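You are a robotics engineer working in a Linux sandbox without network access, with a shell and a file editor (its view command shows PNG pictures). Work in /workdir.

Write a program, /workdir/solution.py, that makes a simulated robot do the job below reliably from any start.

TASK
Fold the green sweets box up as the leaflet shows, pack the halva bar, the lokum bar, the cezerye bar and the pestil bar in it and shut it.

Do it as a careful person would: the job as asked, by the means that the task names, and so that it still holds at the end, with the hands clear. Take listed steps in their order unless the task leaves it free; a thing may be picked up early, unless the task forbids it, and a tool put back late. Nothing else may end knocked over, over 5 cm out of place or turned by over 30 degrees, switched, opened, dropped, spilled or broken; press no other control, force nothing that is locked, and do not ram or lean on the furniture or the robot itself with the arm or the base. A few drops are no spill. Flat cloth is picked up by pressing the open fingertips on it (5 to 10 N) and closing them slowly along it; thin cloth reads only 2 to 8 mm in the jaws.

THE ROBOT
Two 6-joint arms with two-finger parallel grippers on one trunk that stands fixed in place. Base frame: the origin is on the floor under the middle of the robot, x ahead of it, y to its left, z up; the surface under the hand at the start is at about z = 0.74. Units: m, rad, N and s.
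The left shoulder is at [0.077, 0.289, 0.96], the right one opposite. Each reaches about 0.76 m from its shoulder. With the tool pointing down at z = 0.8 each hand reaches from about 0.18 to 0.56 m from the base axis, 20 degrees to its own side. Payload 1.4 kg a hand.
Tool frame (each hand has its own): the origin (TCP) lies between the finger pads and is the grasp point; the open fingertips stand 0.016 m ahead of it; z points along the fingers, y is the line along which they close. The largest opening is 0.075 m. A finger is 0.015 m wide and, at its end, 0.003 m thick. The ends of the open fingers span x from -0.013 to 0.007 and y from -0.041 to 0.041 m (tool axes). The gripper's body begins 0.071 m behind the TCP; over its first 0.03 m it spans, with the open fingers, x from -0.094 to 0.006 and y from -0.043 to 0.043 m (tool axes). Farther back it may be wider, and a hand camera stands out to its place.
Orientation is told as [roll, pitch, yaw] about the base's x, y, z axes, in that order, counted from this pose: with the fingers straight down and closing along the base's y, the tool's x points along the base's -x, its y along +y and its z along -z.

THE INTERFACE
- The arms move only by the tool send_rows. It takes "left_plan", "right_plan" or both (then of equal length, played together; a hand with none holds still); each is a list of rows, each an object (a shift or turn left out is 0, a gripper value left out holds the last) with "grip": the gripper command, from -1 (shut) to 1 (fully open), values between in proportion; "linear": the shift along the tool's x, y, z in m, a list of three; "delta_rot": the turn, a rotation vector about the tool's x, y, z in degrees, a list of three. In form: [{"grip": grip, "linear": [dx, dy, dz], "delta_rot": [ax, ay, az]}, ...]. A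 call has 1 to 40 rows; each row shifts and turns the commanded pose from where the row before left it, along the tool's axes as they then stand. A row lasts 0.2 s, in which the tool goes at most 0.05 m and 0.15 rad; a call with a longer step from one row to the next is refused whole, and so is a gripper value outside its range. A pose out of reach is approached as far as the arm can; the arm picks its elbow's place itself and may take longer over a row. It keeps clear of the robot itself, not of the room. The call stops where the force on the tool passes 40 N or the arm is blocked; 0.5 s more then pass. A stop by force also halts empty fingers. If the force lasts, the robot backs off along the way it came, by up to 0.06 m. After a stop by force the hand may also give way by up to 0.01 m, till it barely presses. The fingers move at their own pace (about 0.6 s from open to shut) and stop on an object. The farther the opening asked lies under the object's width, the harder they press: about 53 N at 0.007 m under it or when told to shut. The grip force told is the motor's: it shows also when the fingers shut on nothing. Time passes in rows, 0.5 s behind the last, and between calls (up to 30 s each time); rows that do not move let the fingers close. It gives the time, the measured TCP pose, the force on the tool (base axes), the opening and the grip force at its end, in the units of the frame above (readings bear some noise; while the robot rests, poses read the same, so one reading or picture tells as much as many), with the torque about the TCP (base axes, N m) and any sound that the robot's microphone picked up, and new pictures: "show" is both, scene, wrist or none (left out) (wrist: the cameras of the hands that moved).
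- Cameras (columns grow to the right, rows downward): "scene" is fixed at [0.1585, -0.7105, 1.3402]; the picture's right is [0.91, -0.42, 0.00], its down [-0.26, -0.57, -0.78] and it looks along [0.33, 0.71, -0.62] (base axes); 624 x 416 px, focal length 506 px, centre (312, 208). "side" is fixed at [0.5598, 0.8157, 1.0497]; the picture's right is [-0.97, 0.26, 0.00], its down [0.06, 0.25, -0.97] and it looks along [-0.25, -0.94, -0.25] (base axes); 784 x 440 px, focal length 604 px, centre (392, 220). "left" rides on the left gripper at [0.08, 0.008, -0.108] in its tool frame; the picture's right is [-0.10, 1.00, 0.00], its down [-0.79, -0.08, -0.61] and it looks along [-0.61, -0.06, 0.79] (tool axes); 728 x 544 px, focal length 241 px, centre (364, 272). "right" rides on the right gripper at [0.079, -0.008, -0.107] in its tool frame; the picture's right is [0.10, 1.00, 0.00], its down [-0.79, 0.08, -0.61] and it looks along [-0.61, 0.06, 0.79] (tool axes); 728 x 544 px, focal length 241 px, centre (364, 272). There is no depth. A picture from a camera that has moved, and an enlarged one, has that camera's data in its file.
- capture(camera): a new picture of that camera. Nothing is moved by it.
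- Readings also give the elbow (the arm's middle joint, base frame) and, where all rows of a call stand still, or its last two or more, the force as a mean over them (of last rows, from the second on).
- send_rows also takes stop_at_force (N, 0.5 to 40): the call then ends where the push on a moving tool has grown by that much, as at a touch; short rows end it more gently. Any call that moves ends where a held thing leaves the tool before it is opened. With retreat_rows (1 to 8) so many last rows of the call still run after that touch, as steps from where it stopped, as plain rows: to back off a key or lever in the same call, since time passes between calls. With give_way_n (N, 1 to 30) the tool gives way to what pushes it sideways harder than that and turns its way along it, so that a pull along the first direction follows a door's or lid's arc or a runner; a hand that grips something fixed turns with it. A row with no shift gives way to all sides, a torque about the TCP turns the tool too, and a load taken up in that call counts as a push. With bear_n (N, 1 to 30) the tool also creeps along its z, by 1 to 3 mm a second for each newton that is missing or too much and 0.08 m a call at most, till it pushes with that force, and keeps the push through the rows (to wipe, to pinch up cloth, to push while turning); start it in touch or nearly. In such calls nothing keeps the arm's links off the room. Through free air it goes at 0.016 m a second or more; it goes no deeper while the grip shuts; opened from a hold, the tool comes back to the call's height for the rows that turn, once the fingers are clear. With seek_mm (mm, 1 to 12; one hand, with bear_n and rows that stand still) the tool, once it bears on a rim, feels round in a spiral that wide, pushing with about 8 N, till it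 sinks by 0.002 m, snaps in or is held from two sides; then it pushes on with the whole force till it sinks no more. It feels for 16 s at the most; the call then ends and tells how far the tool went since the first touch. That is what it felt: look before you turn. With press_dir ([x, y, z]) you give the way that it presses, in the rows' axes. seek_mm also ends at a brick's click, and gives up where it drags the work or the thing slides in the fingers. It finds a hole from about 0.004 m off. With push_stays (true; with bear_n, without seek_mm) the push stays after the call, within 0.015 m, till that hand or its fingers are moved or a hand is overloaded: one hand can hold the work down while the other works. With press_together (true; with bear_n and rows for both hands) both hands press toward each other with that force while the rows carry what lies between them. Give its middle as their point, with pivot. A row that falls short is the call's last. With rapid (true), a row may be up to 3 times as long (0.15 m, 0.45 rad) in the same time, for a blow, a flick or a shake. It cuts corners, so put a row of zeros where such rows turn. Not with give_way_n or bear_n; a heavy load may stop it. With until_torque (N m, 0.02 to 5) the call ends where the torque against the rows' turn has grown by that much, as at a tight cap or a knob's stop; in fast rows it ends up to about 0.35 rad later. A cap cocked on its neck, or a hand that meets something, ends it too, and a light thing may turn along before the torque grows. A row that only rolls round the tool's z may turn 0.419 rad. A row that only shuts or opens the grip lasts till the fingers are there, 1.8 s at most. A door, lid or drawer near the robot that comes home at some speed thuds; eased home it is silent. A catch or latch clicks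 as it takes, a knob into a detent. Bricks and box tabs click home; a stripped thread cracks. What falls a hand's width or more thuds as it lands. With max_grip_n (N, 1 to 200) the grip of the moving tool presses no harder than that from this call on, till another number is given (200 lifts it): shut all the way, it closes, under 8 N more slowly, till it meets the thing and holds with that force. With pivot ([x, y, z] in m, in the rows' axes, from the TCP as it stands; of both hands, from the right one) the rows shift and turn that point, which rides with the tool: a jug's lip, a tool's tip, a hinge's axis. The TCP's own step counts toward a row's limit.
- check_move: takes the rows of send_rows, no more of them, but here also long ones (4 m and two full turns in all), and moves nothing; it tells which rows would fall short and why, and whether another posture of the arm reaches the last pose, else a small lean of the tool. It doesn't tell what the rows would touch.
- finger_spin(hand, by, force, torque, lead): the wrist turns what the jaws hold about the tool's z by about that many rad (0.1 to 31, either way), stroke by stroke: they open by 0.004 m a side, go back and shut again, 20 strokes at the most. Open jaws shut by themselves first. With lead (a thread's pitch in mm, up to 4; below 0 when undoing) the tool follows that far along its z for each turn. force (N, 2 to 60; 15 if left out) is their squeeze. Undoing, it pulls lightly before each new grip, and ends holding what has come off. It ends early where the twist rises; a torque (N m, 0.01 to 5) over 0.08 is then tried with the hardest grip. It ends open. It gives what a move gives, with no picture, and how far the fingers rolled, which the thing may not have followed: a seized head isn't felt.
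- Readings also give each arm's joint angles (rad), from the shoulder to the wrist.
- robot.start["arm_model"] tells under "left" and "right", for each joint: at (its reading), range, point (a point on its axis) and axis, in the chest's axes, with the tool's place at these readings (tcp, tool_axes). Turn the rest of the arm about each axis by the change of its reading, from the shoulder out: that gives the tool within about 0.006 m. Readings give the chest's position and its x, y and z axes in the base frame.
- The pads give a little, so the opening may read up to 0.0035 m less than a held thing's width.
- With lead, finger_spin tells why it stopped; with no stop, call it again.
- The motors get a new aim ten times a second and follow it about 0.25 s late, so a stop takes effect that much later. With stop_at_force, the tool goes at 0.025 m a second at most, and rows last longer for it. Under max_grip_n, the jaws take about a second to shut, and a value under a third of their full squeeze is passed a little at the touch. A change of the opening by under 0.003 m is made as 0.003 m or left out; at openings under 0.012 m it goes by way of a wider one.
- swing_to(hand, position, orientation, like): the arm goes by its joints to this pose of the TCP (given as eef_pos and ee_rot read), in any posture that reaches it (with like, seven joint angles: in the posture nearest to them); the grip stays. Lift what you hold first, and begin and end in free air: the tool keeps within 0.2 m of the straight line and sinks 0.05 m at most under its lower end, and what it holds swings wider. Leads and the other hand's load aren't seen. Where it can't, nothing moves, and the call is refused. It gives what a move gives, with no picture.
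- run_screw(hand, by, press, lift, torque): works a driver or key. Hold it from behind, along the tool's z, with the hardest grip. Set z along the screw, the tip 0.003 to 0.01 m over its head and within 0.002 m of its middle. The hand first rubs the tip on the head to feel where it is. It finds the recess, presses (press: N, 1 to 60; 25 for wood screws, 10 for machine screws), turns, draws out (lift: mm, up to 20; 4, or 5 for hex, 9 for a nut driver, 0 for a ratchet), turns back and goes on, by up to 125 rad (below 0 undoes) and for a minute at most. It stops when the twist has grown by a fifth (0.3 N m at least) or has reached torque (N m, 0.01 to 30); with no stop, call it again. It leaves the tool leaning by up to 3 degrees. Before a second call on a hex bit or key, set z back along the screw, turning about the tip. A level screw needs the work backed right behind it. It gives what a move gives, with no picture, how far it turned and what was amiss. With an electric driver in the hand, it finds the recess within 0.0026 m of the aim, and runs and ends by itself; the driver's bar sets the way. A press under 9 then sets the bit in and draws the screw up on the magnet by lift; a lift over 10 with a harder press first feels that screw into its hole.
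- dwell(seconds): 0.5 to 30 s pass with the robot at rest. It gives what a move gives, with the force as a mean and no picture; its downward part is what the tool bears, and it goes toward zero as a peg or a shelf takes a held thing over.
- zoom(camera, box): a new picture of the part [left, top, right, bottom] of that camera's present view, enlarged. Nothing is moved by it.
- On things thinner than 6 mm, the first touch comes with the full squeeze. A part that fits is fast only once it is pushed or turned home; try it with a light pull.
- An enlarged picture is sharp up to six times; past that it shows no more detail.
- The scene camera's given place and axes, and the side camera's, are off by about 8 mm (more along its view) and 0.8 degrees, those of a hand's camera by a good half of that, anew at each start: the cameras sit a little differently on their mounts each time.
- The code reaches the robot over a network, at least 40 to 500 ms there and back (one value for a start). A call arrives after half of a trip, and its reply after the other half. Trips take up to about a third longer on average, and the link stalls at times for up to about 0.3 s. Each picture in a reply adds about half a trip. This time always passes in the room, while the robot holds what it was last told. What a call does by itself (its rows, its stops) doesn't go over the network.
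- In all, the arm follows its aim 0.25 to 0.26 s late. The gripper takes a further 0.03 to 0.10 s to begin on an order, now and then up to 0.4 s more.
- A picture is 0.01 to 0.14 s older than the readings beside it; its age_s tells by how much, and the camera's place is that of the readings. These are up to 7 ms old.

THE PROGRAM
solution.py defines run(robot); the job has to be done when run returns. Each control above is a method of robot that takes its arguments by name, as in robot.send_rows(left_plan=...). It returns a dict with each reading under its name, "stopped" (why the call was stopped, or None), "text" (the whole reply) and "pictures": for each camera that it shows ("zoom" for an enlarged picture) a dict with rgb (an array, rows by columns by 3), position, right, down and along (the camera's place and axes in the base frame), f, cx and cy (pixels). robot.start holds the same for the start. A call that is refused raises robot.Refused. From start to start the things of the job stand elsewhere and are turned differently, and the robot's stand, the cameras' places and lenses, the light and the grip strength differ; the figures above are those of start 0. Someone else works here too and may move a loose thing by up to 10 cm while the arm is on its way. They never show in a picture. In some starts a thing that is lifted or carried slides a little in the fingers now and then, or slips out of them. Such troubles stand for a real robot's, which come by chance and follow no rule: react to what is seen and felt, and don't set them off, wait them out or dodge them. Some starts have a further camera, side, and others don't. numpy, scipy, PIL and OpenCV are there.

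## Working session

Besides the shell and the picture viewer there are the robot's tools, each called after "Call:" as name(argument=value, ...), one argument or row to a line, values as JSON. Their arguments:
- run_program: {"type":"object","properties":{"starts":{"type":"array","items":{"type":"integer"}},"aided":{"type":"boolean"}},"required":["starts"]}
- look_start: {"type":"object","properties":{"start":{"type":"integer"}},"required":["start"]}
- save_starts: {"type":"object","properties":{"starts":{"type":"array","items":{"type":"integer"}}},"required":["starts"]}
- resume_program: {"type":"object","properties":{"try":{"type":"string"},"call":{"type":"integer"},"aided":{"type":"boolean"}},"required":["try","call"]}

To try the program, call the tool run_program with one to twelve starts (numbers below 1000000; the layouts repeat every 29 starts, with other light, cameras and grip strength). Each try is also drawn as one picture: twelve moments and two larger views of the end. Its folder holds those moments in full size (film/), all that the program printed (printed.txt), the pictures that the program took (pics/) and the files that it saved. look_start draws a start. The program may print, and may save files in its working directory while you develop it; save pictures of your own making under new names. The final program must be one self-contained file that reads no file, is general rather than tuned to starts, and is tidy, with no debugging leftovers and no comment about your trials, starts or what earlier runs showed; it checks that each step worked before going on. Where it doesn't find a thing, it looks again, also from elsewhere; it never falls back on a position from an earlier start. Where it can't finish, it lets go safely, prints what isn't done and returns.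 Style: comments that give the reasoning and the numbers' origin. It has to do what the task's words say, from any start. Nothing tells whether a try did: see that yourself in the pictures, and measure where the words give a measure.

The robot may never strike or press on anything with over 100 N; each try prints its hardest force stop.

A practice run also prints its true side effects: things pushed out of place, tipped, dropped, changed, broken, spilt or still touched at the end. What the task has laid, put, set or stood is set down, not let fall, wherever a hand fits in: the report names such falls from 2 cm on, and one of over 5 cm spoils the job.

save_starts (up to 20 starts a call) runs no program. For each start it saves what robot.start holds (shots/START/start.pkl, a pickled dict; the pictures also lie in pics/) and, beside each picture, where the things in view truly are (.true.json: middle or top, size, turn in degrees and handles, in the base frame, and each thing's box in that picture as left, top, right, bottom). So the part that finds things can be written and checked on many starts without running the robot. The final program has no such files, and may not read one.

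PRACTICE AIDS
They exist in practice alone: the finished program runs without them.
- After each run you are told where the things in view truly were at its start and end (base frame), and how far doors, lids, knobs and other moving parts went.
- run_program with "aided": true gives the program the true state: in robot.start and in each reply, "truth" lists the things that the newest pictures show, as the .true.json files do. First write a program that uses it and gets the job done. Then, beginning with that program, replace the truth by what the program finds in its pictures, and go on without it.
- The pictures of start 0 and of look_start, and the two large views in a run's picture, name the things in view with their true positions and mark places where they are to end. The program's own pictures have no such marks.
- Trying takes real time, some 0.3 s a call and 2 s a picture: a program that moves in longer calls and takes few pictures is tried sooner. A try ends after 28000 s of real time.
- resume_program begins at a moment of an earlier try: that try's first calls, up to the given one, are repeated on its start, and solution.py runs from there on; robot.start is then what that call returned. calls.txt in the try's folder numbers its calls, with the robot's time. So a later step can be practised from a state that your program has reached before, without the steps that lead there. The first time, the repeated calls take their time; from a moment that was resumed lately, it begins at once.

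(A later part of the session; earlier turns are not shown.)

```bash
cd /workdir && ls dev && wc -l dev/{base,model,kin,core,plan,eye,see,fold,job}.py && cat dev/plan.py
```

```text
base.py
build.py
cal20.pkl
core.py
dbg.py
e1.py
e10.py
e11.py
e12.py
e13.py
e14.py
e15.py
e16.py
e17.py
e18.py
e19.py
e2.py
e20.py
e21.py
e22.py
e23.py
e24.py
e25.py
e26.py
e27.py
e28.py
e29.py
e3.py
e30.py
e31.py
e32.py
e33.py
e34.py
e35.py
e36.py
e37.py
e38.py
e39.py
e4.py
e40.py
e41.py
e42.py
e43.py
e44.py
e45.py
e46.py
e47.py
e48.py
e49.py
e5.py
e50.py
e51.py
e52.py
e53.py
e54.py
e55.py
e56.py
e57.py
e58.py
e59.py
e6.py
e60.py
e61.py
e62.py
e63.py
e64.py
e7.py
e8.py
e9.py
eye.py
f1.py
f2.py
f3.py
f4.py
f5.py
feas.py
fold.py
full.py
job.py
kin.py
last.sh
lay.pkl
lay.py
lg.sh
lk.py
mk.sh
model.py
mont.py
off.py
oldfit.py
outl.py
plan.py
probe.pkl
probe2.pkl
rect.py
res.py
sab.py
sab2.py
sc.py
sc2.py
sc3.py
see.py
sl.sh
st.py
sum.py
t1.py
t10.py
t11.py
t12.py
t2.py
t3.py
t4.py
t5.py
t6.py
t7.py
t8.py
t9.py
tk.py
tr.py
tr2.py
tv.py
x.py
    55 dev/base.py
   204 dev/model.py
   116 dev/kin.py
   362 dev/core.py
   246 dev/plan.py
    41 dev/eye.py
   268 dev/see.py
   584 dev/fold.py
   553 dev/job.py
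  2429 total
# ---------------------------------------------------------------- choosing poses and ways
class Trouble(Exception):
    """A step that can't be done as planned."""

def other(h):
    return HANDS[h == 'left']

def panel_blocks(box):
    """A thin block for each panel that stands off the table."""
    out = {}
    for name, R, t in zip(NAMES, *box.frames()):
        ring = PANELS[name]['outline']
        lo, hi = ring.min(0), ring.max(0)
        if (ring @ R[2, :2] + t[2]).max() > box.pos[2] + 0.003:
            out[name] = t + R[:, :2] @ (lo + hi) / 2, R, np.r_[(hi - lo) / 2, CARD / 2]
    return out

def shape_of(W, h, keys=None):
    """The balls of an arm at these keys, or as it stands: true centres, commanded centres and radii."""
    hand, true, told = W.hands[h], [], []
    for s in keys or [hand.key()]:
        p, R = map(np.array, zip((s.p, s.R), hand.told(s.p, s.R, s.push) if keys else hand.chain.fk(hand.cmd)))
        c, r = arm_balls(p, R, hand.chain.ik(p, R)[2], s.opening, hand.load)
        true.append(c[0]), told.append(c[1])
    return np.array(true), np.array(told), r
NOBODY = [], [], None

def eased(x):
    return np.minimum(x, 1 + 0.1 * (np.minimum(x, 4) - 1))

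DEPTH = np.r_[TIP[2] - hand_balls(0)[:, 2], [1] * (len(NO_LOAD) + ARM_BALLS)]     # of each ball behind the fingertips
MARGIN = np.clip(0.003 + 0.1 * DEPTH, 0, 0.012)                  # grows from the tips, whose place is known best
SOME = (DEPTH > 0.06) | (np.arange(len(DEPTH)) % 3 == 0)

def clearance(c, r, blocks, touching=(), table=True):
    """For each pose, the least gap of its balls from the table and the blocks, in margins."""
    depth = DEPTH[:len(r)]
    gap = np.where((depth > 0.02) & table, c[..., 2] - r - TABLE - CARD, 1)
    low, high = c.min((0, 1)) - 0.09, c.max((0, 1)) + 0.09
    for name, b in blocks.items():
        size = np.abs(b[1]) @ b[2]
        if np.all(b[0] + size > low) and np.all(b[0] - size < high):
            gap = np.minimum(gap, np.where(depth > 0.045 if name in touching else True, block_gap(c, r, b), 1))
    return eased((gap / MARGIN[:len(r)]).min(1))

def ease(W, h, p, R, opening, box=None, mate=None, touching=(), floor=-1.0, push=0.0):
    """How well each pose suits: 1 and more is roomy, under 0 it is out of reach or meets something.
    The fingers may meet the panels and things named in `touching`; poses under `floor` aren't worked out further."""
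    hand = W.hands[h]
    mate = shape_of(W, other(h)) if mate is None else mate
    trunk = {name: b for name, b in TRUNK.items() if name != h}
    score = np.full(len(p), 2.0)
    # The true pose must clear the room; the commanded one, which the robot checks itself, must clear the robot.
    for told in (0, 1):
        k = np.flatnonzero(score > floor)
        pk, Rk = hand.told(p[k], R[k], np.broadcast_to(push, (len(p), 6))[k]) if told else (p[k], R[k])
        _, room, joints = hand.chain.ik(pk, Rk)
        score[k] = np.minimum(score[k], eased((room + 0.02) / 0.05 if told else (room - 0.03) / 0.2))
        m = score[k] > floor
        if not m.any():
            break
        k, (c, r) = k[m], arm_balls(pk[m], Rk[m], joints[m], opening, hand.load)
        if told:
            score[k] = np.minimum(score[k], clearance(c, r + 0.004, trunk, table=False))
        else:
            score[k] = np.minimum(score[k], clearance(c, r, {**trunk, **W.things, **panel_blocks(box or W.box)}, touching))
        for one in mate[told]:
            m = score[k] > floor
            if m.any():
                gap = ball_gap(c[m][:, SOME], r[SOME], one[None, SOME], mate[2][SOME])
                score[k[m]] = np.minimum(score[k[m]], eased((gap - 0.005 * told) / 0.012))
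    return score

JOINT_REACH = np.array([1, 1, 1, 0.7, 0.6, 0.35])   # how far a joint's turn moves the hand, roughly
def dense(qs, step=0.025):
    out = [qs[0][None]]
    for a, b in zip(qs, qs[1:]):
        n = int(np.max(np.abs(b - a) * JOINT_REACH) / step) + 1
        out.append(a + (b - a) * np.arange(1, n + 1)[:, None] / n)
    return np.concatenate(out)

def find_way(W, h, goal, opening, slope=6):
    """Joint waypoints from where the hand is to a pose, or None: the shortest clear way over a lazily checked roadmap."""
    hand = W.hands[h]
    chain, start = hand.chain, hand.true(hand.aim)
    ends = np.array([chain.ik(*start)[0], chain.ik(*goal)[0]])
    def worth(qs):
        return ease(W, h, *chain.fk(qs), opening)
    at_ends = worth(ends)
    def clear(qs):
        # Near its two ends the way need not be better than they are; it has to gain by `slope` for each radian.
        away = np.abs((qs[:, None] - ends) * JOINT_REACH).max(2)
        return worth(qs) >= np.minimum(0.9, (at_ends - 0.25 + slope * away).min(1))
    if at_ends[1] < -0.5:
        return None
    if clear(dense(ends)).all():
        return ends
    nodes = [ends]
    for p, R in (start, goal):
        back = RNG.uniform(0.01, 0.14, (50, 1)) * (RNG.uniform(0, 1, (50, 1)) * (UP + R[:, 2]) - R[:, 2] + RNG.normal(0, 0.25, (50, 3)))
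        nodes.append(chain.ik(p + back, np.tile(R, (50, 1, 1)))[0])
    u = RNG.uniform(0, 1, (200, 1))
    nodes.append(u * ends[0] + (1 - u) * ends[1] + RNG.normal(0, 1, (200, 6)) * [0.35, 0.3, 0.3, 0.25, 0.25, 0.4] + [-0.15, -0.2, 0, 0, 0, 0])
    nodes = np.concatenate(nodes)
    nodes = np.r_[ends, nodes[2:][clear(nodes[2:]) & np.all((nodes[2:] > chain.lo) & (nodes[2:] < chain.hi), 1)]]
    # Long hops are dear, as they are less likely to be clear.
    length = np.linalg.norm((nodes[:, None] - nodes) * JOINT_REACH, axis=2) ** 1.3 + 0.05
    checked = set()
    for _ in range(150):
        dist, before = dijkstra(length, indices=0, return_predecessors=True)
        if np.isinf(dist[1]):
            break
        way = [1]
        while way[-1]:
            way.append(before[way[-1]])
        for a, b in zip(way, way[1:]):
            if (a, b) not in checked:
                if not clear(dense(nodes[[a, b]])).all():
                    length[a, b] = length[b, a] = 0
                    break
                checked.add((a, b))
        else:
            return nodes[way[::-1]]
    return None

def follow_way(W, h, way, opening):
    hand = W.hands[h]
    qs = dense(way, 0.08)[1:]
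    before = hand.q.copy()
    if abs(opening - hand.opening) > 0.002 and hand.load is NO_LOAD:
        W.play({}, {h: opening})
    if not W.play({h: hand.follow(list(zip(*hand.chain.fk(qs))), np.zeros((len(qs), 6)))}, rest=3):
        raise Trouble('the way was blocked')
    if np.linalg.norm(hand.tip() - hand.key(hand.aim).p - hand.key(hand.aim).R @ TIP) > 0.018:
        # So far off in free air, the robot's commanded pose isn't the one kept here.
        note('RESYNC', h, mm(hand.tip() - hand.key(hand.aim).p - hand.key(hand.aim).R @ TIP))
        hand.cmd = hand.command(hand.q, hand.sense, 0)
    else:
        hand.learn(before)

def travel(W, h, goal, opening):
    """Go to a pose through free air; the other hand makes room if it must."""
    let_go(W, h)
    way = find_way(W, h, goal, opening)
    if way is None:
        park(W, other(h), shape_of(W, h, [Key(*goal, opening)]))
        way = find_way(W, h, goal, opening)
    if way is None:
        raise Trouble('no clear way')
    follow_way(W, h, way, opening)

def move(W, h, keys, step=0.008, chunk=3, **options):
    """Straight lines through the keys. Where the hand has no load it goes a few rows at a time, making up for its lag."""
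    hand = W.hands[h]
    a, rows = hand.key(hand.aim), []
    for b in keys:
        if b.box and W.hands[other(h)].holds:
            b = b.following(W.box)
        part = between((a.p, a.R), (b.p, b.R), step=step, least=int(abs(b.ask - a.ask) / 0.02) + 1)
        for j, pose in enumerate(part):
            u = (j + 1) / len(part)
            rows.append((pose, a.push + u * (b.push - a.push), a.ask + u * (b.ask - a.ask) if b.ask and a.ask else b.ask, b.grip))
        a = b
    while rows:
        free, grip = not np.any(rows[0][1]), rows[0][3]
        n = next((i for i, row in enumerate(rows) if np.any(row[1]) == free or row[3] != grip or free and i == chunk), len(rows))
        (poses, pushes, widths, _), rows, before = zip(*rows[:n]), rows[n:], hand.q
        learns = free and not np.any(hand.push)
        if grip:
            options['max_grip_n'] = grip
        if not W.play({h: hand.follow(poses, pushes)}, {h: widths}, rest=1, **options):
            return False
        if learns:
            hand.learn(before)
    return True

def drive(W, h, keys, most=9.0, keep=False, snaps=False, **options):
    """Go through keys that push a panel, adding as much force as it takes to keep up with them. A finger that runs
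    ahead has slipped off, unless the panel `snaps`: then it goes on from where it has got to."""
    hand, behind = W.hands[h], 0.0
    extra = hand.extra * keep
    def lag(key):
        return (key.following(W.box) if W.hands[other(h)].holds else key).p + key.R @ TIP - hand.tip()
    for key in keys:
        if behind < -0.008 and lag(key) @ key.into < 0 and key is not keys[-1]:
            continue
        for _ in range(5):
            # A panel's edge is as much lower as the finger lags, and the tip must stay under it.
            step = key.plus(extra + 0.01 * UP)
            step.p = key.p - UP * np.clip(behind, 0, 0.008) * key.rise
            hand.aim = hand.q
            if not move(W, h, [step], **options) and not W.slipped:
                return False
            behind = lag(step) @ key.into
            if behind < -0.016 and not snaps:
                return False
            # The force that would make up most of the lag if the panel gave way; more would set the hand swinging.
            J = hand.chain.jac(hand.q)[2][:3]
            extra = (extra + np.linalg.solve(J / STIFF @ J.T + np.eye(3) / 350, lag(step))) * (behind > -0.008)
            extra -= min(extra @ key.into, 0) * key.into
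            hardest = np.linalg.norm(extra) > most
            extra = hand.extra = extra * most / max(most, np.linalg.norm(extra))
            if behind < 0.0035 or hardest:
                break
    return True

def settle(W, h, key, within=0.0015):
    """Repeat a key until the fingertips are there."""
    for _ in range(3):
        if np.linalg.norm(W.hands[h].tip() - key.p - key.R @ TIP) < within:
            break
        move(W, h, [key])

def let_go(W, h):
    """Take a pressing hand off the card: straight up, or it drags the box along."""
    hand = W.hands[h]
    if hand.holds:
        p, R = hand.true(hand.aim)
        hand.holds = None
        move(W, h, [Key(p + d, R, hand.opening) for d in (0.002 * UP, 0.008 * UP, 0.012 * UP - 0.015 * R[:, 2])])
        W.loosen(0.002, 1)

def leaning(lean, toward, spin):
    """Tool axes with the hand leaning by `lean` toward the bearing `toward`, camera first at bearing `spin` (degrees)."""
    lean, toward, spin = np.broadcast_arrays(*map(np.radians, (lean, toward, spin)))
    axis = np.stack([-np.sin(toward), np.cos(toward), 0 * toward], -1)
    return rv(axis * lean[..., None]) @ rv((spin - np.pi)[..., None] * UP) @ R0

def grid(*ranges):
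    return [g.ravel() for g in np.meshgrid(*ranges, indexing='ij')]

def lowest_corner(R, opening=0.0):
    """The point of the fingertips that meets a level surface first."""
    down = -R[..., 2, :]
    return np.stack([0.0005 + 0.0055 * np.clip(down[..., 0] * 10, -1, 1), (opening / 2 + 0.0023) * np.clip(down[..., 1] * 10, -1, 1), 0 * down[..., 0] + TIP[2]], -1)

def park(W, h, mate=NOBODY, slope=6):
    """Take a hand out of the way, on its own side and clear of where the other will be (`mate`)."""
    let_go(W, h)
    s, opening = 1 if h == 'left' else -1, W.hands[h].opening
    for x, y, z in ((0.30, 0.30, 0.93), (0.30, 0.40, 0.95), (0.26, 0.48, 0.97), (0.32, 0.24, 1.0)):
        p, R = np.array([x, s * y, z]), leaning(15, 180 + s * (y - 0.36) * 300, 180 + s * (y - 0.36) * 300)
        way = find_way(W, h, (p, R), opening, slope) if ease(W, h, p[None], R[None], opening, mate=mate)[0] > 1 else None
        if way is not None:
            return follow_way(W, h, way, opening)
    raise Trouble('no way back')
```

```bash
cd /workdir && cat dev/job.py
```

```text
# ---------------------------------------------------------------- doing a stroke
def observe(W, *tries):
    """Look with all cameras after a stroke. `tries` are the crease angles that it may have left, the likeliest first."""
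    W.free.update(*tries)
    W.loosen(0.004, 1.5, [7 if any(n in t for t in tries) else 2 for n in HINGES])
    views = look(W, W.cameras, tries or ({},))
    for name, (x, _) in W.packed.items():
        seen_packed(W, views, name, x)
    note('  now', mm(W.box.pos[:2], 0), round(W.box.yaw), ' '.join(f'{k} {v:.0f}' for k, v in W.box.ang.items() if abs(v) > 2), *[f'{n[0]}{p[1]:.0f}' for n, p in W.packed.items()])
    return views

def approach(W, stroke, spots=(), may_slide=True, **options):
    """Bring the hands to a stroke, look once more and go up to the card. Gives the hand, the variant and its steps."""
    h, i = get_ready(W, stroke, spots, may_slide)
    look_again(W, h)
    steps = stroke.steps(W.box, i)
    move(W, h, steps[:2], **options)
    settle(W, h, steps[1])
    return h, i, steps

def back_off(W, h):
    """Leave whatever the fingers touch: let it go, then up and back along them."""
    hand = W.hands[h]
    here = hand.key()
    if hand.load is NO_LOAD and hand.width > 0.002:
        here.opening = min(hand.width + 0.012, OPEN)
    else:
        here.opening = hand.opening
    for key in here.off(0), here.off(0.012 * UP), here.off(0.03 * UP - 0.02 * here.R[:, 2]):
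        move(W, h, [key])

def perform(W, stroke, spots=(), may_slide=True, **options):
    """Do a stroke, or as much of it as will go. Gives the last step that was reached."""
    h, _, steps = approach(W, stroke, spots, may_slide, **options)
    hand, part = W.hands[h], []
    for key, after in zip(steps[2:-2], steps[3:]):
        part.append(key)
        if key.least or after is steps[-2] or (key.into is None) != (after.into is None):
            if not (move if key.into is None else partial(drive, snaps=True))(W, h, part, **options) or hand.width < key.least:
                note('BAIL', mm(hand.width))
                p, R = hand.true()
                back_off(W, h)
                return min(part, key=lambda k: np.linalg.norm(k.p - p) + 0.1 * np.linalg.norm(k.R - R))
            part = []
    if not move(W, h, steps[-2:], **options):
        back_off(W, h)
    return steps[-1]

# ---------------------------------------------------------------- folding
def floor_spots(xs, ys):
    return [(x, y, 1.5) for y in ys for x in xs]
# Where the other hand may hold the box down.
MIDDLE = floor_spots((0, 35, -35), (0,)) + floor_spots((0,), (30, -30)) + floor_spots((60, -60), (20, -20))
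REAR = floor_spots((0, 35, -35), (40, 55, 20))
LID = floor_spots((0, 30, -30), (150, 170, 130))
WINGS = floor_spots((0, 30, -30), (185, 165))
RIM = [(x, -65, 46.4) for x in (0, 30, -30, 60, -60)]

# For each panel that starts flat on the table: points of its cut edge to lift it by, and the bearing of that edge.
EDGES = {'inner': ([(x, -159.9) for x in (0, 15, -15)], -90), 'flap': ([(x, 271) for x in (0, 30, -30, 55, -55)], 90)}
# For each panel that is folded by pushing: where to push, how far, where to hold, and the forces that carry and crush it.
BENDS = {'flap': ([(x, 262) for x in (0, 30, -30, 55, -55)], 130, LID, 4, 0)}
for t, s in SIDES:
    EDGES['side' + t] = [(s * 141.5, y) for y in (0, 25, -25, 45, -45)], 90 - 90 * s
    EDGES['wing' + t] = [(s * 129.1, y) for y in (185, 170, 200)], 90 - 90 * s
    BENDS['side' + t] = [(s * 131, 0)], 143, floor_spots((0, -s * 30, s * 25, -s * 60), (0, 12, -12)), 4, 24
    BENDS['wing' + t] = [(s * 120, y) for y in (185, 170, 200)], 160, WINGS, 4, 0
    BENDS['fear' + t] = [(s * 113, -110)], 158, MIDDLE, 0, 0
    BENDS['bear' + t] = [(s * 113, 105)], 158, MIDDLE, 0, 0

def lies_flat(W, name):
    """Whether a panel's edge is too low for a fingertip to get under it. One that won't come higher is tried all the same."""
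    stubborn = W.tries[name + ' edge'] >= 2 * (W.tries['front' if name == 'inner' else name] + 1)
    return name in EDGES and W.box.local(W.box.at(*EDGES[name][0][0], 0, name))[2] < (5.5 if stubborn else 7.2)

def scoop(W, name):
    """Lift the edge of a panel that lies flat, so that a fingertip can get under it."""
    # The front's cut edge is two creases away from the finger that presses, and these share the bend.
    shares, rise = ({'top': 0.55, 'inner': 0.45}, 64) if name == 'inner' else ({name: 1}, 52)
    perform(W, scoop_stroke(W.box, shares, name, *EDGES[name], rise), max_grip_n=16)
    observe(W, *[{n: W.box.ang[n] + share * kept for n, share in shares.items()} for kept in (17, 0, 8, 28)])

def bend_stroke(box, name):
    spots, peak, _, carry, crush = BENDS[name]
    there = [*np.linspace(box.ang[name], peak, int((peak - box.ang[name]) / 8) + 2), peak, peak]
    back = np.linspace(peak, keeps(peak) - 3, 4)[1:]
    return push_stroke(box, name, spots, *([{name: a} for a in part] for part in (there, back)), carry, crush)

def bend(W, name):
    """Fold a panel far past the right angle, so that it is near that when it has sprung back."""
    before, kept = W.box.ang[name], keeps(BENDS[name][1]) + 3 * (BENDS[name][4] > 0)
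    perform(W, bend_stroke(W.box, name), BENDS[name][2])
    def state(a):
        # A side that is crushed flat has its ears bent back by the panels that lie beside it.
        ears = [n for n in EARS if PANELS[n]['parent'] == name and W.box.ang[n] < 20]
        return {name: a, **{n: min(W.box.ang[n], np.interp(a, (79, 87), (0, -33))) for n in ears}}
    observe(W, *map(state, [kept, *np.arange(kept - 6, min(before, kept - 6) - 12, -13)]))

def straighten(W, name):
    """A crease keeps some degrees of the way it was last moved, so a side that was pushed outward is pinched upright once more."""
    perform(W, slide_stroke(W.box, np.zeros((1, 3)), name), max_grip_n=10)
    observe(W, {name: W.box.ang[name] + 4})

def raise_front(W):
    """Push the front wall upright by the inner wall, whose creases give a little meanwhile."""
    start = np.array([W.box.ang[n] for n in ROLL])
    def state(a):
        give = np.interp(a - start[0], (0, 12, 40, 92), (0, 11, 25, 36))
        return dict(zip(ROLL, (a, start[1] + 0.55 * give, start[2] + 0.45 * give)))
    there = [state(a) for a in (*np.linspace(start[0], max(24, start[0]), 7), *np.linspace(max(24, start[0]), 94, 11)[1:], 94)]
    back = [state(80), state(65), state(50), dict(zip(ROLL, (45, start[1] + 5, start[2])))]
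    perform(W, push_stroke(W.box, 'inner', [(x, -134) for x in (0, 20, -20)], there, back, 4.0, touching=ROLL), MIDDLE)
    observe(W, *[dict(zip(ROLL, (front, max(start[1], top), max(start[2], inner)))) for front in (38, 24, 10) for top, inner in ((38, 0), (14, 30))])

def curl(W):
    """Where the front wall has given way instead of the inner one, that is pushed over again, nearer to its edge."""
    start = [W.box.ang[n] for n in ROLL]
    there = [*np.linspace(start, (86, 14, 30), 7), *np.linspace((86, 14, 30), (90, 24, 64), 7)[1:], (90, 24, 64)]
    back = (80, 15, 45), (62, 10, 36), (45, 8, 32)
    perform(W, push_stroke(W.box, 'inner', [(x, -148) for x in (0, 20, -20)], *([dict(zip(ROLL, a)) for a in part] for part in (there, back)), touching=ROLL), REAR)
    observe(W, *[dict(zip(ROLL, a)) for a in ((48, 10, 34), (48, 35, 8), start)])

LOCKED = {'front': 89.3, 'top': 90.5, 'inner': 89, 'side+': 89.5, 'side-': 89.5, 'fear+': 90, 'fear-': 90}
SPRUNG = [dict(zip(ROLL, a)) for a in ((52, 25, 62), (52, 56, 50), (52, 55, 30), (46, 38, 15), (42, 33, 4))]
def roll(W):
    """Roll the inner wall over the front ears and press it down until its tabs click."""
    stroke, before = roll_stroke(W.box), W.clicks
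    h, i, _ = approach(W, stroke, REAR, max_grip_n=25)
    parts, caught = stroke.parts(W.box, i), False
    W.pin({'fear+': 89, 'fear-': 89})
    def do(*names):
        for name in names:
            for key in parts[name]:
                move(W, h, [key])
            note('  ', name, mm(W.hands[h].width))
    if drive(W, h, parts['push']):
        do('pinch')
        caught = W.hands[h].width > 0.005
    if not caught:
        back_off(W, h)
    elif W.hands[h].width > 0.0135:
        # The double wall is only 10 mm thick.
        do('unbend', 'leave')
    else:
        do('lean', 'press')
        # A hard pinch drags the tabs farther, a light one lets them sink sooner.
        for grip in 22, 14, 18:
            if W.clicks == before:
                for key in parts['drag']:
                    key.grip = grip
                do('drag', 'press')
        do('rise', 'leave')
    note('CLICKS', W.clicks - before)
    observe(W, *([LOCKED] + SPRUNG if W.clicks > before else SPRUNG + [LOCKED]))

def seat(W):
    """Press once more on a double wall that is rolled but has not clicked at both ends."""
    perform(W, seat_stroke(W.box))
    observe(W, LOCKED, *SPRUNG)

# ---------------------------------------------------------------- packing
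PLACES = (-60, -20, 20, 60)      # across the box: four bars of 32 mm leave 8 mm for each finger
ROW = 6                          # half-way between the tucked flap and the back ears

def free_places(W):
    """The places that are left when each packed bar has been given the one nearest to it."""
    places = list(PLACES)
    for x, _ in W.packed.values():
        places.remove(min(places, key=lambda place: abs(place - x)))
    return places

def sort_bar(W, name, bar):
    """A bar that is seen with both ends between the walls is packed; any other is still to be fetched."""
    ends = W.box.local(bar[0] + np.outer((-1, 1), BAR[0] * bar[1][:, 0]))[:, :2]
    note('  laid', np.round(ends).tolist())
    # The floor reaches from the double wall at -58 mm to the back wall's crease at 67 mm.
    if np.all(np.abs(ends - (0, 6)) < (90, 65)):
        W.packed[name] = ends.mean(0)
    else:
        W.packed.pop(name, None)
        W.things[name] = bar

def seek(W, name):
    """Find a bar anew, from where the hands are or from above."""
    for place in None, (28, 0.3, 0.3), (0, 0.3, 0.3), (0, 0.27, 0.15):
        if place:
            overview(W, *place)
        find_bars(W, observe(W), [name])
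        if name in W.things:
            return sort_bar(W, name, W.things.pop(name))
    raise Trouble(f'the {name} bar was not found')

def picks(W, name, bar):
    """For each hand the ease of all variants of taking a bar, and the jaws' opening for it."""
    # Wide jaws forgive more; narrow ones fit in where the bar lies close to something.
    for opening in 0.068, 0.044:
        pick = pick_stroke(W.box, name, bar, opening)
        pick.failed = W.tried
        limit = {h: np.zeros(len(pick.cost)) for h in HANDS}
        for worth, h, i in sum((pick.rate(W, h, W.box, most=400) for h in HANDS), []):
            limit[h][i] = worth + pick.cost[i]
        if max(map(max, limit.values())) > 0.3:
            break
    return limit, opening

def rated(W, put, limit):
    """The worth of the best variant that suits both a pick and a put, with its hand and number."""
    put.limit = limit
    return pair(W, put, W.box, ())[:3]

def halfway(W, name, limit, put):
    """A put on a free part of the table from which a bar can be taken on to the box, and the worth of the harder move."""
    bar, best = W.things[name][0], (-9, None)
    others = [b for n, b in W.things.items() if n != name] + [block(W.box.at(0, 100), (0.13, 0.172, 0.05), W.box.R)]
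    spots = bar + RNG.normal(0, 0.09, (400, 3)) * [1, 1, 0] + [0.7 * (0.38 - bar[0]), 0, 0]
    free = np.min([block_gap(spots, 0, b) for b in others], 0) > 0.07
    for spot in [p for p in spots[free] if cv2.pointPolygonTest(W.table, p[:2].tolist(), False) > 0][:25]:
        yaw = RNG.uniform(-90, 90)
        first = put_stroke(W.box, W.box.local(spot), yaw - W.box.yaw - 90)
        worth = rated(W, first, limit)[0]
        if worth > best[0]:
            worth = min(worth, rated(W, put, picks(W, name, block(spot, BAR, Rz(yaw)))[0])[0])
            best = max(best, (worth, first), key=lambda o: o[0])
        if best[0] > 0.5:
            break
    return best

def pack(W, name):
    """Take a bar to a free place in the box, or to a place on the table from which that is easier."""
    if name not in W.things:
        seek(W, name)
    if name in W.packed:
        return
    limit, opening = picks(W, name, W.things[name])
    puts = {x: put_stroke(W.box, (x, ROW, 11)) for x in free_places(W)}
    # Far places are filled first, while there is still a choice.
    x = max(puts, key=lambda x: min(rated(W, puts[x], limit)[0], 0.6) + W.box.at(x, 0)[0])
    put = puts[x]
    worth, h, i, _ = choose(W, put)
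    if worth < 0.25:
        better, first = halfway(W, name, limit, put)
        if better > worth + 0.15:
            x, put, (worth, h, i) = None, first, rated(W, first, limit)
    if h is None:
        make_room(W, name)
        raise Trouble(f'the {name} bar is out of reach')
    note('PACK', name, x, h, BAR_SIDE[i], BAR_ASKEW[i], BAR_TILT[i], opening)
    let_go(W, other(h))
    park(W, other(h), sweep(W, h, put.steps(W.box, i)))
    carry(W, h, i, name, opening, put)
    check_bar(W, name, W.hands[h].tip(), x)

def make_room(W, name):
    """Slide the box away from a bar."""
    outline = W.box.frames()
    outline = outline[1][E_PANEL] + apply(outline[0][E_PANEL], E_POINT) - W.box.pos
    def gap(d):
        return min(block_gap(W.box.pos + [*d[:2], 0] + outline @ Rz(d[2]).T, 0, tall(W.things[name])).min(), 0.1) - 0.2 * np.hypot(*d[:2])
    for d in sorted(RNG.normal(0, 1, (60, 3)) * [0.04, 0.06, 20], key=gap, reverse=True):
        if slide_path(W, d) is not None and pair(W, slide_stroke(W.box, slide_path(W, d)), W.box, ())[0] > 0.4:
            return slide(W, d)

def carry(W, h, i, name, opening, put):
    """Pick a bar up and set it down by the stroke `put`; if there is no way to that, it goes back where it was."""
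    hand, bar = W.hands[h], W.things[name]
    top = pick_stroke(W.box, name, bar, opening).steps(W.box, i)[0]
    travel(W, h, (top.p, top.R), opening)
    # The bar is taken as the hand's own camera sees it, and only if it is still there.
    seen, match = find_bar(name, snap(W, [h]), bar[0][:2], (0.05, 0.05), taken_by(W, name))
    turn = (np.degrees(lg(seen[1] @ bar[1].T)[2]) + 90) % 180 - 90
    note('  near', mm(seen[0] - bar[0], 0), round(turn), round(float(match), 2))
    if match < 0.42 or np.linalg.norm(seen[0] - bar[0]) > 0.03 or abs(turn) > 20:
        del W.things[name]
        if match > 0.6:
            sort_bar(W, name, seen)
        raise Trouble(f'the {name} bar has moved')
    pick = pick_stroke(W.box, name, block(seen[0], BAR, Rz(turn) @ bar[1]), opening).steps(W.box, i)
    for key in pick[1:3]:
        move(W, h, [key])
        settle(W, h, key)
    # Sweets keep a dent from about 7 N on.
    W.play({}, {h: 0.0}, rest=8, max_grip_n=6)
    note('  grip', mm(hand.width), W.last[h + '_grip_force'])
    del W.things[name]
    W.tried.append((h, top.R))
    def keep_hold(went=True):
        # A bar reads 32 mm across, or 19 mm if it has come to stand on its edge.
        if not (went and 0.014 < hand.width < 0.037):
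            hand.load = NO_LOAD
            back_off(W, h)
            raise Trouble(f'the {name} bar is not in the jaws')
    keep_hold()
    # Slowly at first: a bar sets itself straight in the jaws as it leaves the table, and under a light grip they are slow to follow.
    keep_hold(move(W, h, pick[4:5], step=0.0015) and move(W, h, pick[5:]))
    hand.load = np.c_[GRASP + np.outer(np.array([-0.03, 0, 0.03]) - BAR_ALONG[i], BAR_AXES[i][0]), [0.021] * 3]
    try:
        top = put.steps(W.box, i)[0]
        travel(W, h, (top.p, top.R), hand.width)
        look_again(W, h)
    except Trouble:
        keep_hold(not W.slipped)
        travel(W, h, (pick[-1].p, pick[-1].R), hand.width)
        set_down(W, h, pick[4], pick[3], pick[2:0:-1])
        raise
    note('  grip', mm(hand.width), W.last[h + '_grip_force'])
    steps = put.steps(W.box, i)
    keep_hold(move(W, h, steps[1:3]))
    settle(W, h, steps[2])
    keep_hold()
    set_down(W, h, steps[3], steps[4], steps[5:])

def set_down(W, h, above, down, away):
    """The jaws open only when the bar bears on the floor with 2 N."""
    move(W, h, [above])
    settle(W, h, above)
    move(W, h, [down.plus(-2 * UP)])
    W.hands[h].load = NO_LOAD
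    W.play({}, {h: away[0].opening})
    move(W, h, away[1:])

def check_bar(W, name, near, x):
    """See where a bar has come to lie: at its place `x` in the box, if it was to go there, or somewhere `near` a point."""
    views = observe(W)
    if x is None or not seen_packed(W, views, name, x):
        bar, match = find_bar(name, views, near[:2], (0.06, 0.06), taken_by(W, name))
        note('  match', round(float(match), 2))
        if match > 0.42:
            sort_bar(W, name, bar)

def nudge(W, name):
    """Drag a bar away from the front wall, where the flap would land on it."""
    perform(W, nudge_stroke(W.box, *W.packed[name], ROW))
    observe(W)

# ---------------------------------------------------------------- shutting
def lift_lid(W):
    perform(W, lift_stroke(W.box, 78), RIM, max_grip_n=8)
    observe(W, *[{'back': back, 'lid': lid} for back, lid in ((19, 8), (29, 5), (10, 7), (0, 0))])

def raise_stroke(box):
    total = box.ang['back'] + box.ang['lid']
    there = [lid_over(box, t) for t in np.linspace(total, 135, int((135 - total) / 8) + 2)]
    back = [{'back': b, 'lid': l} for b, l in ((80, 38), (66, 30), (54, 22), (45, 16))]
    return push_stroke(box, 'lid', [(x, 220) for x in (0, 25, -25)], there, back, touching=('flap',))

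def raise_lid(W):
    """Pushed over from behind, the lid stays steep enough for a finger to reach its middle."""
    perform(W, raise_stroke(W.box), RIM)
    observe(W, *[{'back': back, 'lid': lid} for back, lid in ((47, 20), (47, 8), (35, 12), (24, 8), (14, 7))])

LAST_DEGREES = (146, 151, *TUCKING[3:], 170, 173, 176, 180)
def shut_stroke(box):
    total = box.ang['back'] + box.ang['lid']
    totals = [*np.linspace(total, 140, int(abs(140 - total) / 8) + 2), *LAST_DEGREES]
    stroke = push_stroke(box, 'lid', [(x, 168) for x in (0, 25, -25)], [lid_over(box, t) for t in totals], [])
    stroke.held, stroke.helper = stroke.held - len(LAST_DEGREES), tuck_stroke(box)
    return stroke

def tuck(W, h, lid, flap):
    """Hand h brings the lid down through the steps `lid` while the other one goes through `flap`."""
    hand, g = W.hands[h], other(h)
    def lid_against(total, force, most=7):
        # The finger on the lid takes the other's push, and presses enough for friction to carry that.
        key = lid[total].plus(-force * (W.box.R[:, 1] + 0.7 * UP))
        key.into = lid[total].into
        drive(W, h, [key], most, keep=True)
    drive(W, h, [lid[151], lid[155]])
    for key in flap[:2]:
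        move(W, g, [key])
        settle(W, g, key)
    for total, key in zip(TUCKING, flap[2:]):
        move(W, g, [key])
        # A flap that has landed on the wall buckles from about 9 N.
        lid_against(total, key.push[:3] @ W.box.R[:, 1], 5)
    W.loosen(0.008, 3)
    observe(W, *[{'back': 90, 'lid': l, 'flap': f} for l, f in ((76, 118), (74, 95), (74, 70), (62, 118), (45, 70))]); peek(W)
    if W.box.ang['flap'] < 98:
        # Going on would press the flap flat.
        move(W, g, flap[-4:])
        raise Trouble('the flap has missed the box')
    if np.linalg.norm(hand.extra) > 2.7:
        # The wings catch on the sides, and take about 8 N to get in; until then the flap has to be held.
        note('  caught', np.round(hand.extra, 1))
        lid_against(173, key.push[:3] @ W.box.R[:, 1], 11)
    note('  tucked lag', mm(W.box.R.T @ (lid[167].p + lid[167].R @ TIP - hand.tip()), 0), np.round(hand.push[:3], 1))
    for total, key in zip((170, 173, 176, 180), flap[-4:]):
        lid_against(total, 0)
        move(W, g, [key])

SHUT = {'back': 88, 'lid': 91, 'flap': 88}
def shut(W):
    """One hand pushes the lid over and down. The other holds the box at first, and then tucks the flap in."""
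    stroke, was = shut_stroke(W.box), dict(W.box.ang)
    h, i, steps = approach(W, stroke, RIM)
    hand, g, n = W.hands[h], other(h), len(steps) - 2 - len(LAST_DEGREES)
    try:
        if not drive(W, h, steps[2:n + 1]):
            raise Trouble('the lid got away')
        W.box = W.box.with_(steps[n].box.ang)
        let_go(W, g)
        for _, _, k in stroke.helper.rate(W, g, W.box, mate=sweep(W, h, steps[n:-5]))[:40:8]:
            first = stroke.helper.steps(W.box, k)[0]
            way = find_way(W, g, (first.p, first.R), 0.0)
            if way is not None:
                break
        else:
            raise Trouble('no way to the flap')
        note('TUCK', k)
        follow_way(W, g, way, 0.0)
        W.loosen(0.008, 3)
        observe(W, {'back': 90, 'lid': 54, 'flap': was['flap']}, {'back': 84, 'lid': 54})
        # The finger lies on the lid, so whatever gap the two seem to have is an error that stays.
        p, R = hand.true()
        gap = ((p + SHUT_EDGES @ R.T - W.box.at(0, 170, -1.5, 'lid')) @ normal(W.box, 'lid')).min()
        note('MISS', mm(gap))
        lid = dict(zip(LAST_DEGREES, stroke.steps(W.box, i)[n:]))
        for key in lid.values():
            key.p = key.p - np.clip(gap, -0.006, 0.006) * key.into
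        tuck(W, h, lid, tuck_stroke(W.box).steps(W.box, k))
        down = hand.key().off(0, 0.0)
        move(W, h, [down.plus(-f * UP) for f in (3, 6, 6, 6, 3, 1)])
        move(W, h, [down.off(z * UP) for z in (0.004, 0.008, 0.015, 0.035)])
        # The flap can't be seen in the box, but only there does it keep the lid from rising with the finger.
        W.loosen(0.008, 3)
        observe(W, SHUT, {'back': 90, 'lid': 58, 'flap': 50}, {'back': 88, 'lid': 44, 'flap': was['flap']}); peek(W)
        if W.box.ang['back'] + W.box.ang['lid'] < 160:
            raise Trouble('the lid does not stay shut')
        move(W, h, [down.off(0.07 * UP)])
    except Trouble as trouble:
        note('TROUBLE', trouble)
        let_go(W, g)
        # The finger gives way to the lid as it springs back.
        move(W, h, [key.off(0) for key in steps[n:n - 7:-1]])
        back_off(W, h)
    W.loosen(0.01, 4)
    observe(W, SHUT, *[{'back': b, 'lid': l, 'flap': f} for b, l, f in ((55, 54, was['flap']), (75, 58, 50), (52, 36, was['flap']), (88, 70, was['flap']), (47, 20, was['flap']))])

def rebend_flap(W):
    """A flap that has been pressed flat is too stiff to be tucked in."""
    was = [W.box.ang[n] for n in LID_CREASES]
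    perform(W, rebend_stroke(W.box), max_grip_n=30)
    observe(W, *[dict(zip(LID_CREASES, a)) for a in ((24, 12, 72), (33, 18, 72), (14, 8, 72), (24, 12, 45), was)])

def press_lid(W):
    """A lid that has risen again is pressed down until its flap meets the floor."""
    there = [{'lid': a} for a in np.linspace(W.box.ang['lid'], 182 - W.box.ang['back'], 5)]
    perform(W, push_stroke(W.box, 'lid', [(x, 200) for x in (0, 30, -30)], there, there[-1:], crush=5, touching=NAMES))
    observe(W, {'back': SHUT['back'], 'lid': SHUT['lid']}, {})

# ---------------------------------------------------------------- the job
def next_step(W):
    """The first thing that is still to be done, in the leaflet's order: its name and how to do it. None at the end."""
    box, angle = W.box, W.box.ang
    def short(name, wanted):
        """A crease that won't keep its angle after two tries is left at a little less."""
        return angle[name] < wanted - 2 * max(W.tries[name] - 1, 0)
    def fold(name):
        return (name + ' edge', partial(scoop, W, name)) if lies_flat(W, name) else (name, partial(bend, W, name))
    def ease_of(name):
        lifted = box.with_({name: max(angle[name], 14)})
        return pair(W, bend_stroke(lifted, name), lifted, MIDDLE)[0] + 0.3 * (not lies_flat(W, name))
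    if min(angle['front'], (angle['top'] + angle['inner']) / 2) < 80:
        # Once its ears are in, a side can't be pushed past upright any more.
        sides = ['side' + t for t, _ in SIDES if short('side' + t, 81 if max(angle['fear' + t], angle['bear' + t]) < 40 else 60)]
        if sides:
            return fold(max(sides, key=ease_of) if len(sides) > 1 else sides[0])
        # An ear that stands out by more than 6 degrees jams the wall that has to rise past it.
        for name in EARS:
            if name in W.free and short(name, 84) or W.tries[name] == 0:
                return fold(name)
        for name in 'side+', 'side-':
            if angle[name] < 80 and W.tries[name + ' upright'] <= W.tries['roll'] // 2 + W.tries['curl']:
                return name + ' upright', partial(straighten, W, name)
        if lies_flat(W, 'inner'):
            return fold('inner')
        if short('front', 28):
            return 'front', partial(raise_front, W)
        # The inner wall rolls over, rather than the front wall in, only if its creases have been broken in.
        return ('curl', partial(curl, W)) if angle['top'] + angle['inner'] < 32 and W.tries['curl'] < 2 else ('roll', partial(roll, W))
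    if (W.clicks < 2 or angle['top'] < 81) and W.tries['seat'] < 2:
        return 'seat', partial(seat, W)
    W.pin(LOCKED)
    over = angle['back'] + angle['lid']
    for name, wanted in ('bear+', 85), ('bear-', 85), ('flap', 55), ('wing+', 85), ('wing-', 85):
        if (over < 12 or not W.packed) and short(name, wanted):
            return fold(name)
    for name in BARS:
        if name not in W.packed:
            return name, partial(pack, W, name)
        # The flap needs the floor up to -53 mm. Bars may slide forward while the lid is worked, so this is checked to the last.
        if over < 160 and W.packed[name][1] - 1000 * BAR[0] < -49 and W.tries[name + ' back'] < 3 + W.tries['shut']:
            return name + ' back', partial(nudge, W, name)
    if over < 12:
        return 'lift', partial(lift_lid, W)
    if over < 50:
        return 'raise', partial(raise_lid, W)
    if over < 160:
        # The flap is bent anew if it looks flattened, and after every other failure in any case.
        due = W.tries['shut'] - 2 * W.tries['flap again'] + (angle['flap'] < 60) + (angle['flap'] < 45) >= 2
        return ('flap again', partial(rebend_flap, W)) if due else ('shut', partial(shut, W))
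    W.pin({'flap': 268 - over})
    return ('press', partial(press_lid, W)) if over < (177 if W.tries['press'] < 2 else 173) else None

def clear_hands(W):
    """Take both hands off the box and back; one that is hemmed in waits for the other."""
    waiting = list(HANDS)
    for h in HANDS:
        let_go(W, h)
    for turn in range(4):
        for h in waiting[:]:
            try:
                if turn > 1:
                    back_off(W, h)
                park(W, h, slope=6 if turn < 3 else 2)
                waiting.remove(h)
            except Trouble:
                pass

MOST_TRIES = 9
def work(W):
    """Do step after step until the pictures show the job done."""
    step, tried = next_step(W), defaultdict(list)
    while step:
        name, action = step
        if W.tries[name] == MOST_TRIES:
            raise Trouble(f'the step "{name}" has failed again and again')
        W.tried = tried[name]
        W.tries[name] += 1
        begun(W, name)
        try:
            action()
        except Trouble as trouble:
            note('TROUBLE', trouble)
            clear_hands(W)
            W.loosen(0.006, 2, 5)
            observe(W)
        step = next_step(W)

def left_to_do(W):
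    folded = min(W.box.ang[n] for n in ROLL) > 75
    return ['fold the box'] * (not folded) + [f'pack the {name} bar' for name in BARS if name not in W.packed] + ['shut the lid']

def run(robot):
    W = World(robot)
    try:
        survey(W)
        work(W)
        print('The box is folded, packed and shut.')
    except (Trouble, robot.Refused) as trouble:
        print(f'Stopped: {trouble}. Not done: {", ".join(left_to_do(W))}.')
    finally:
        clear_hands(W)
```

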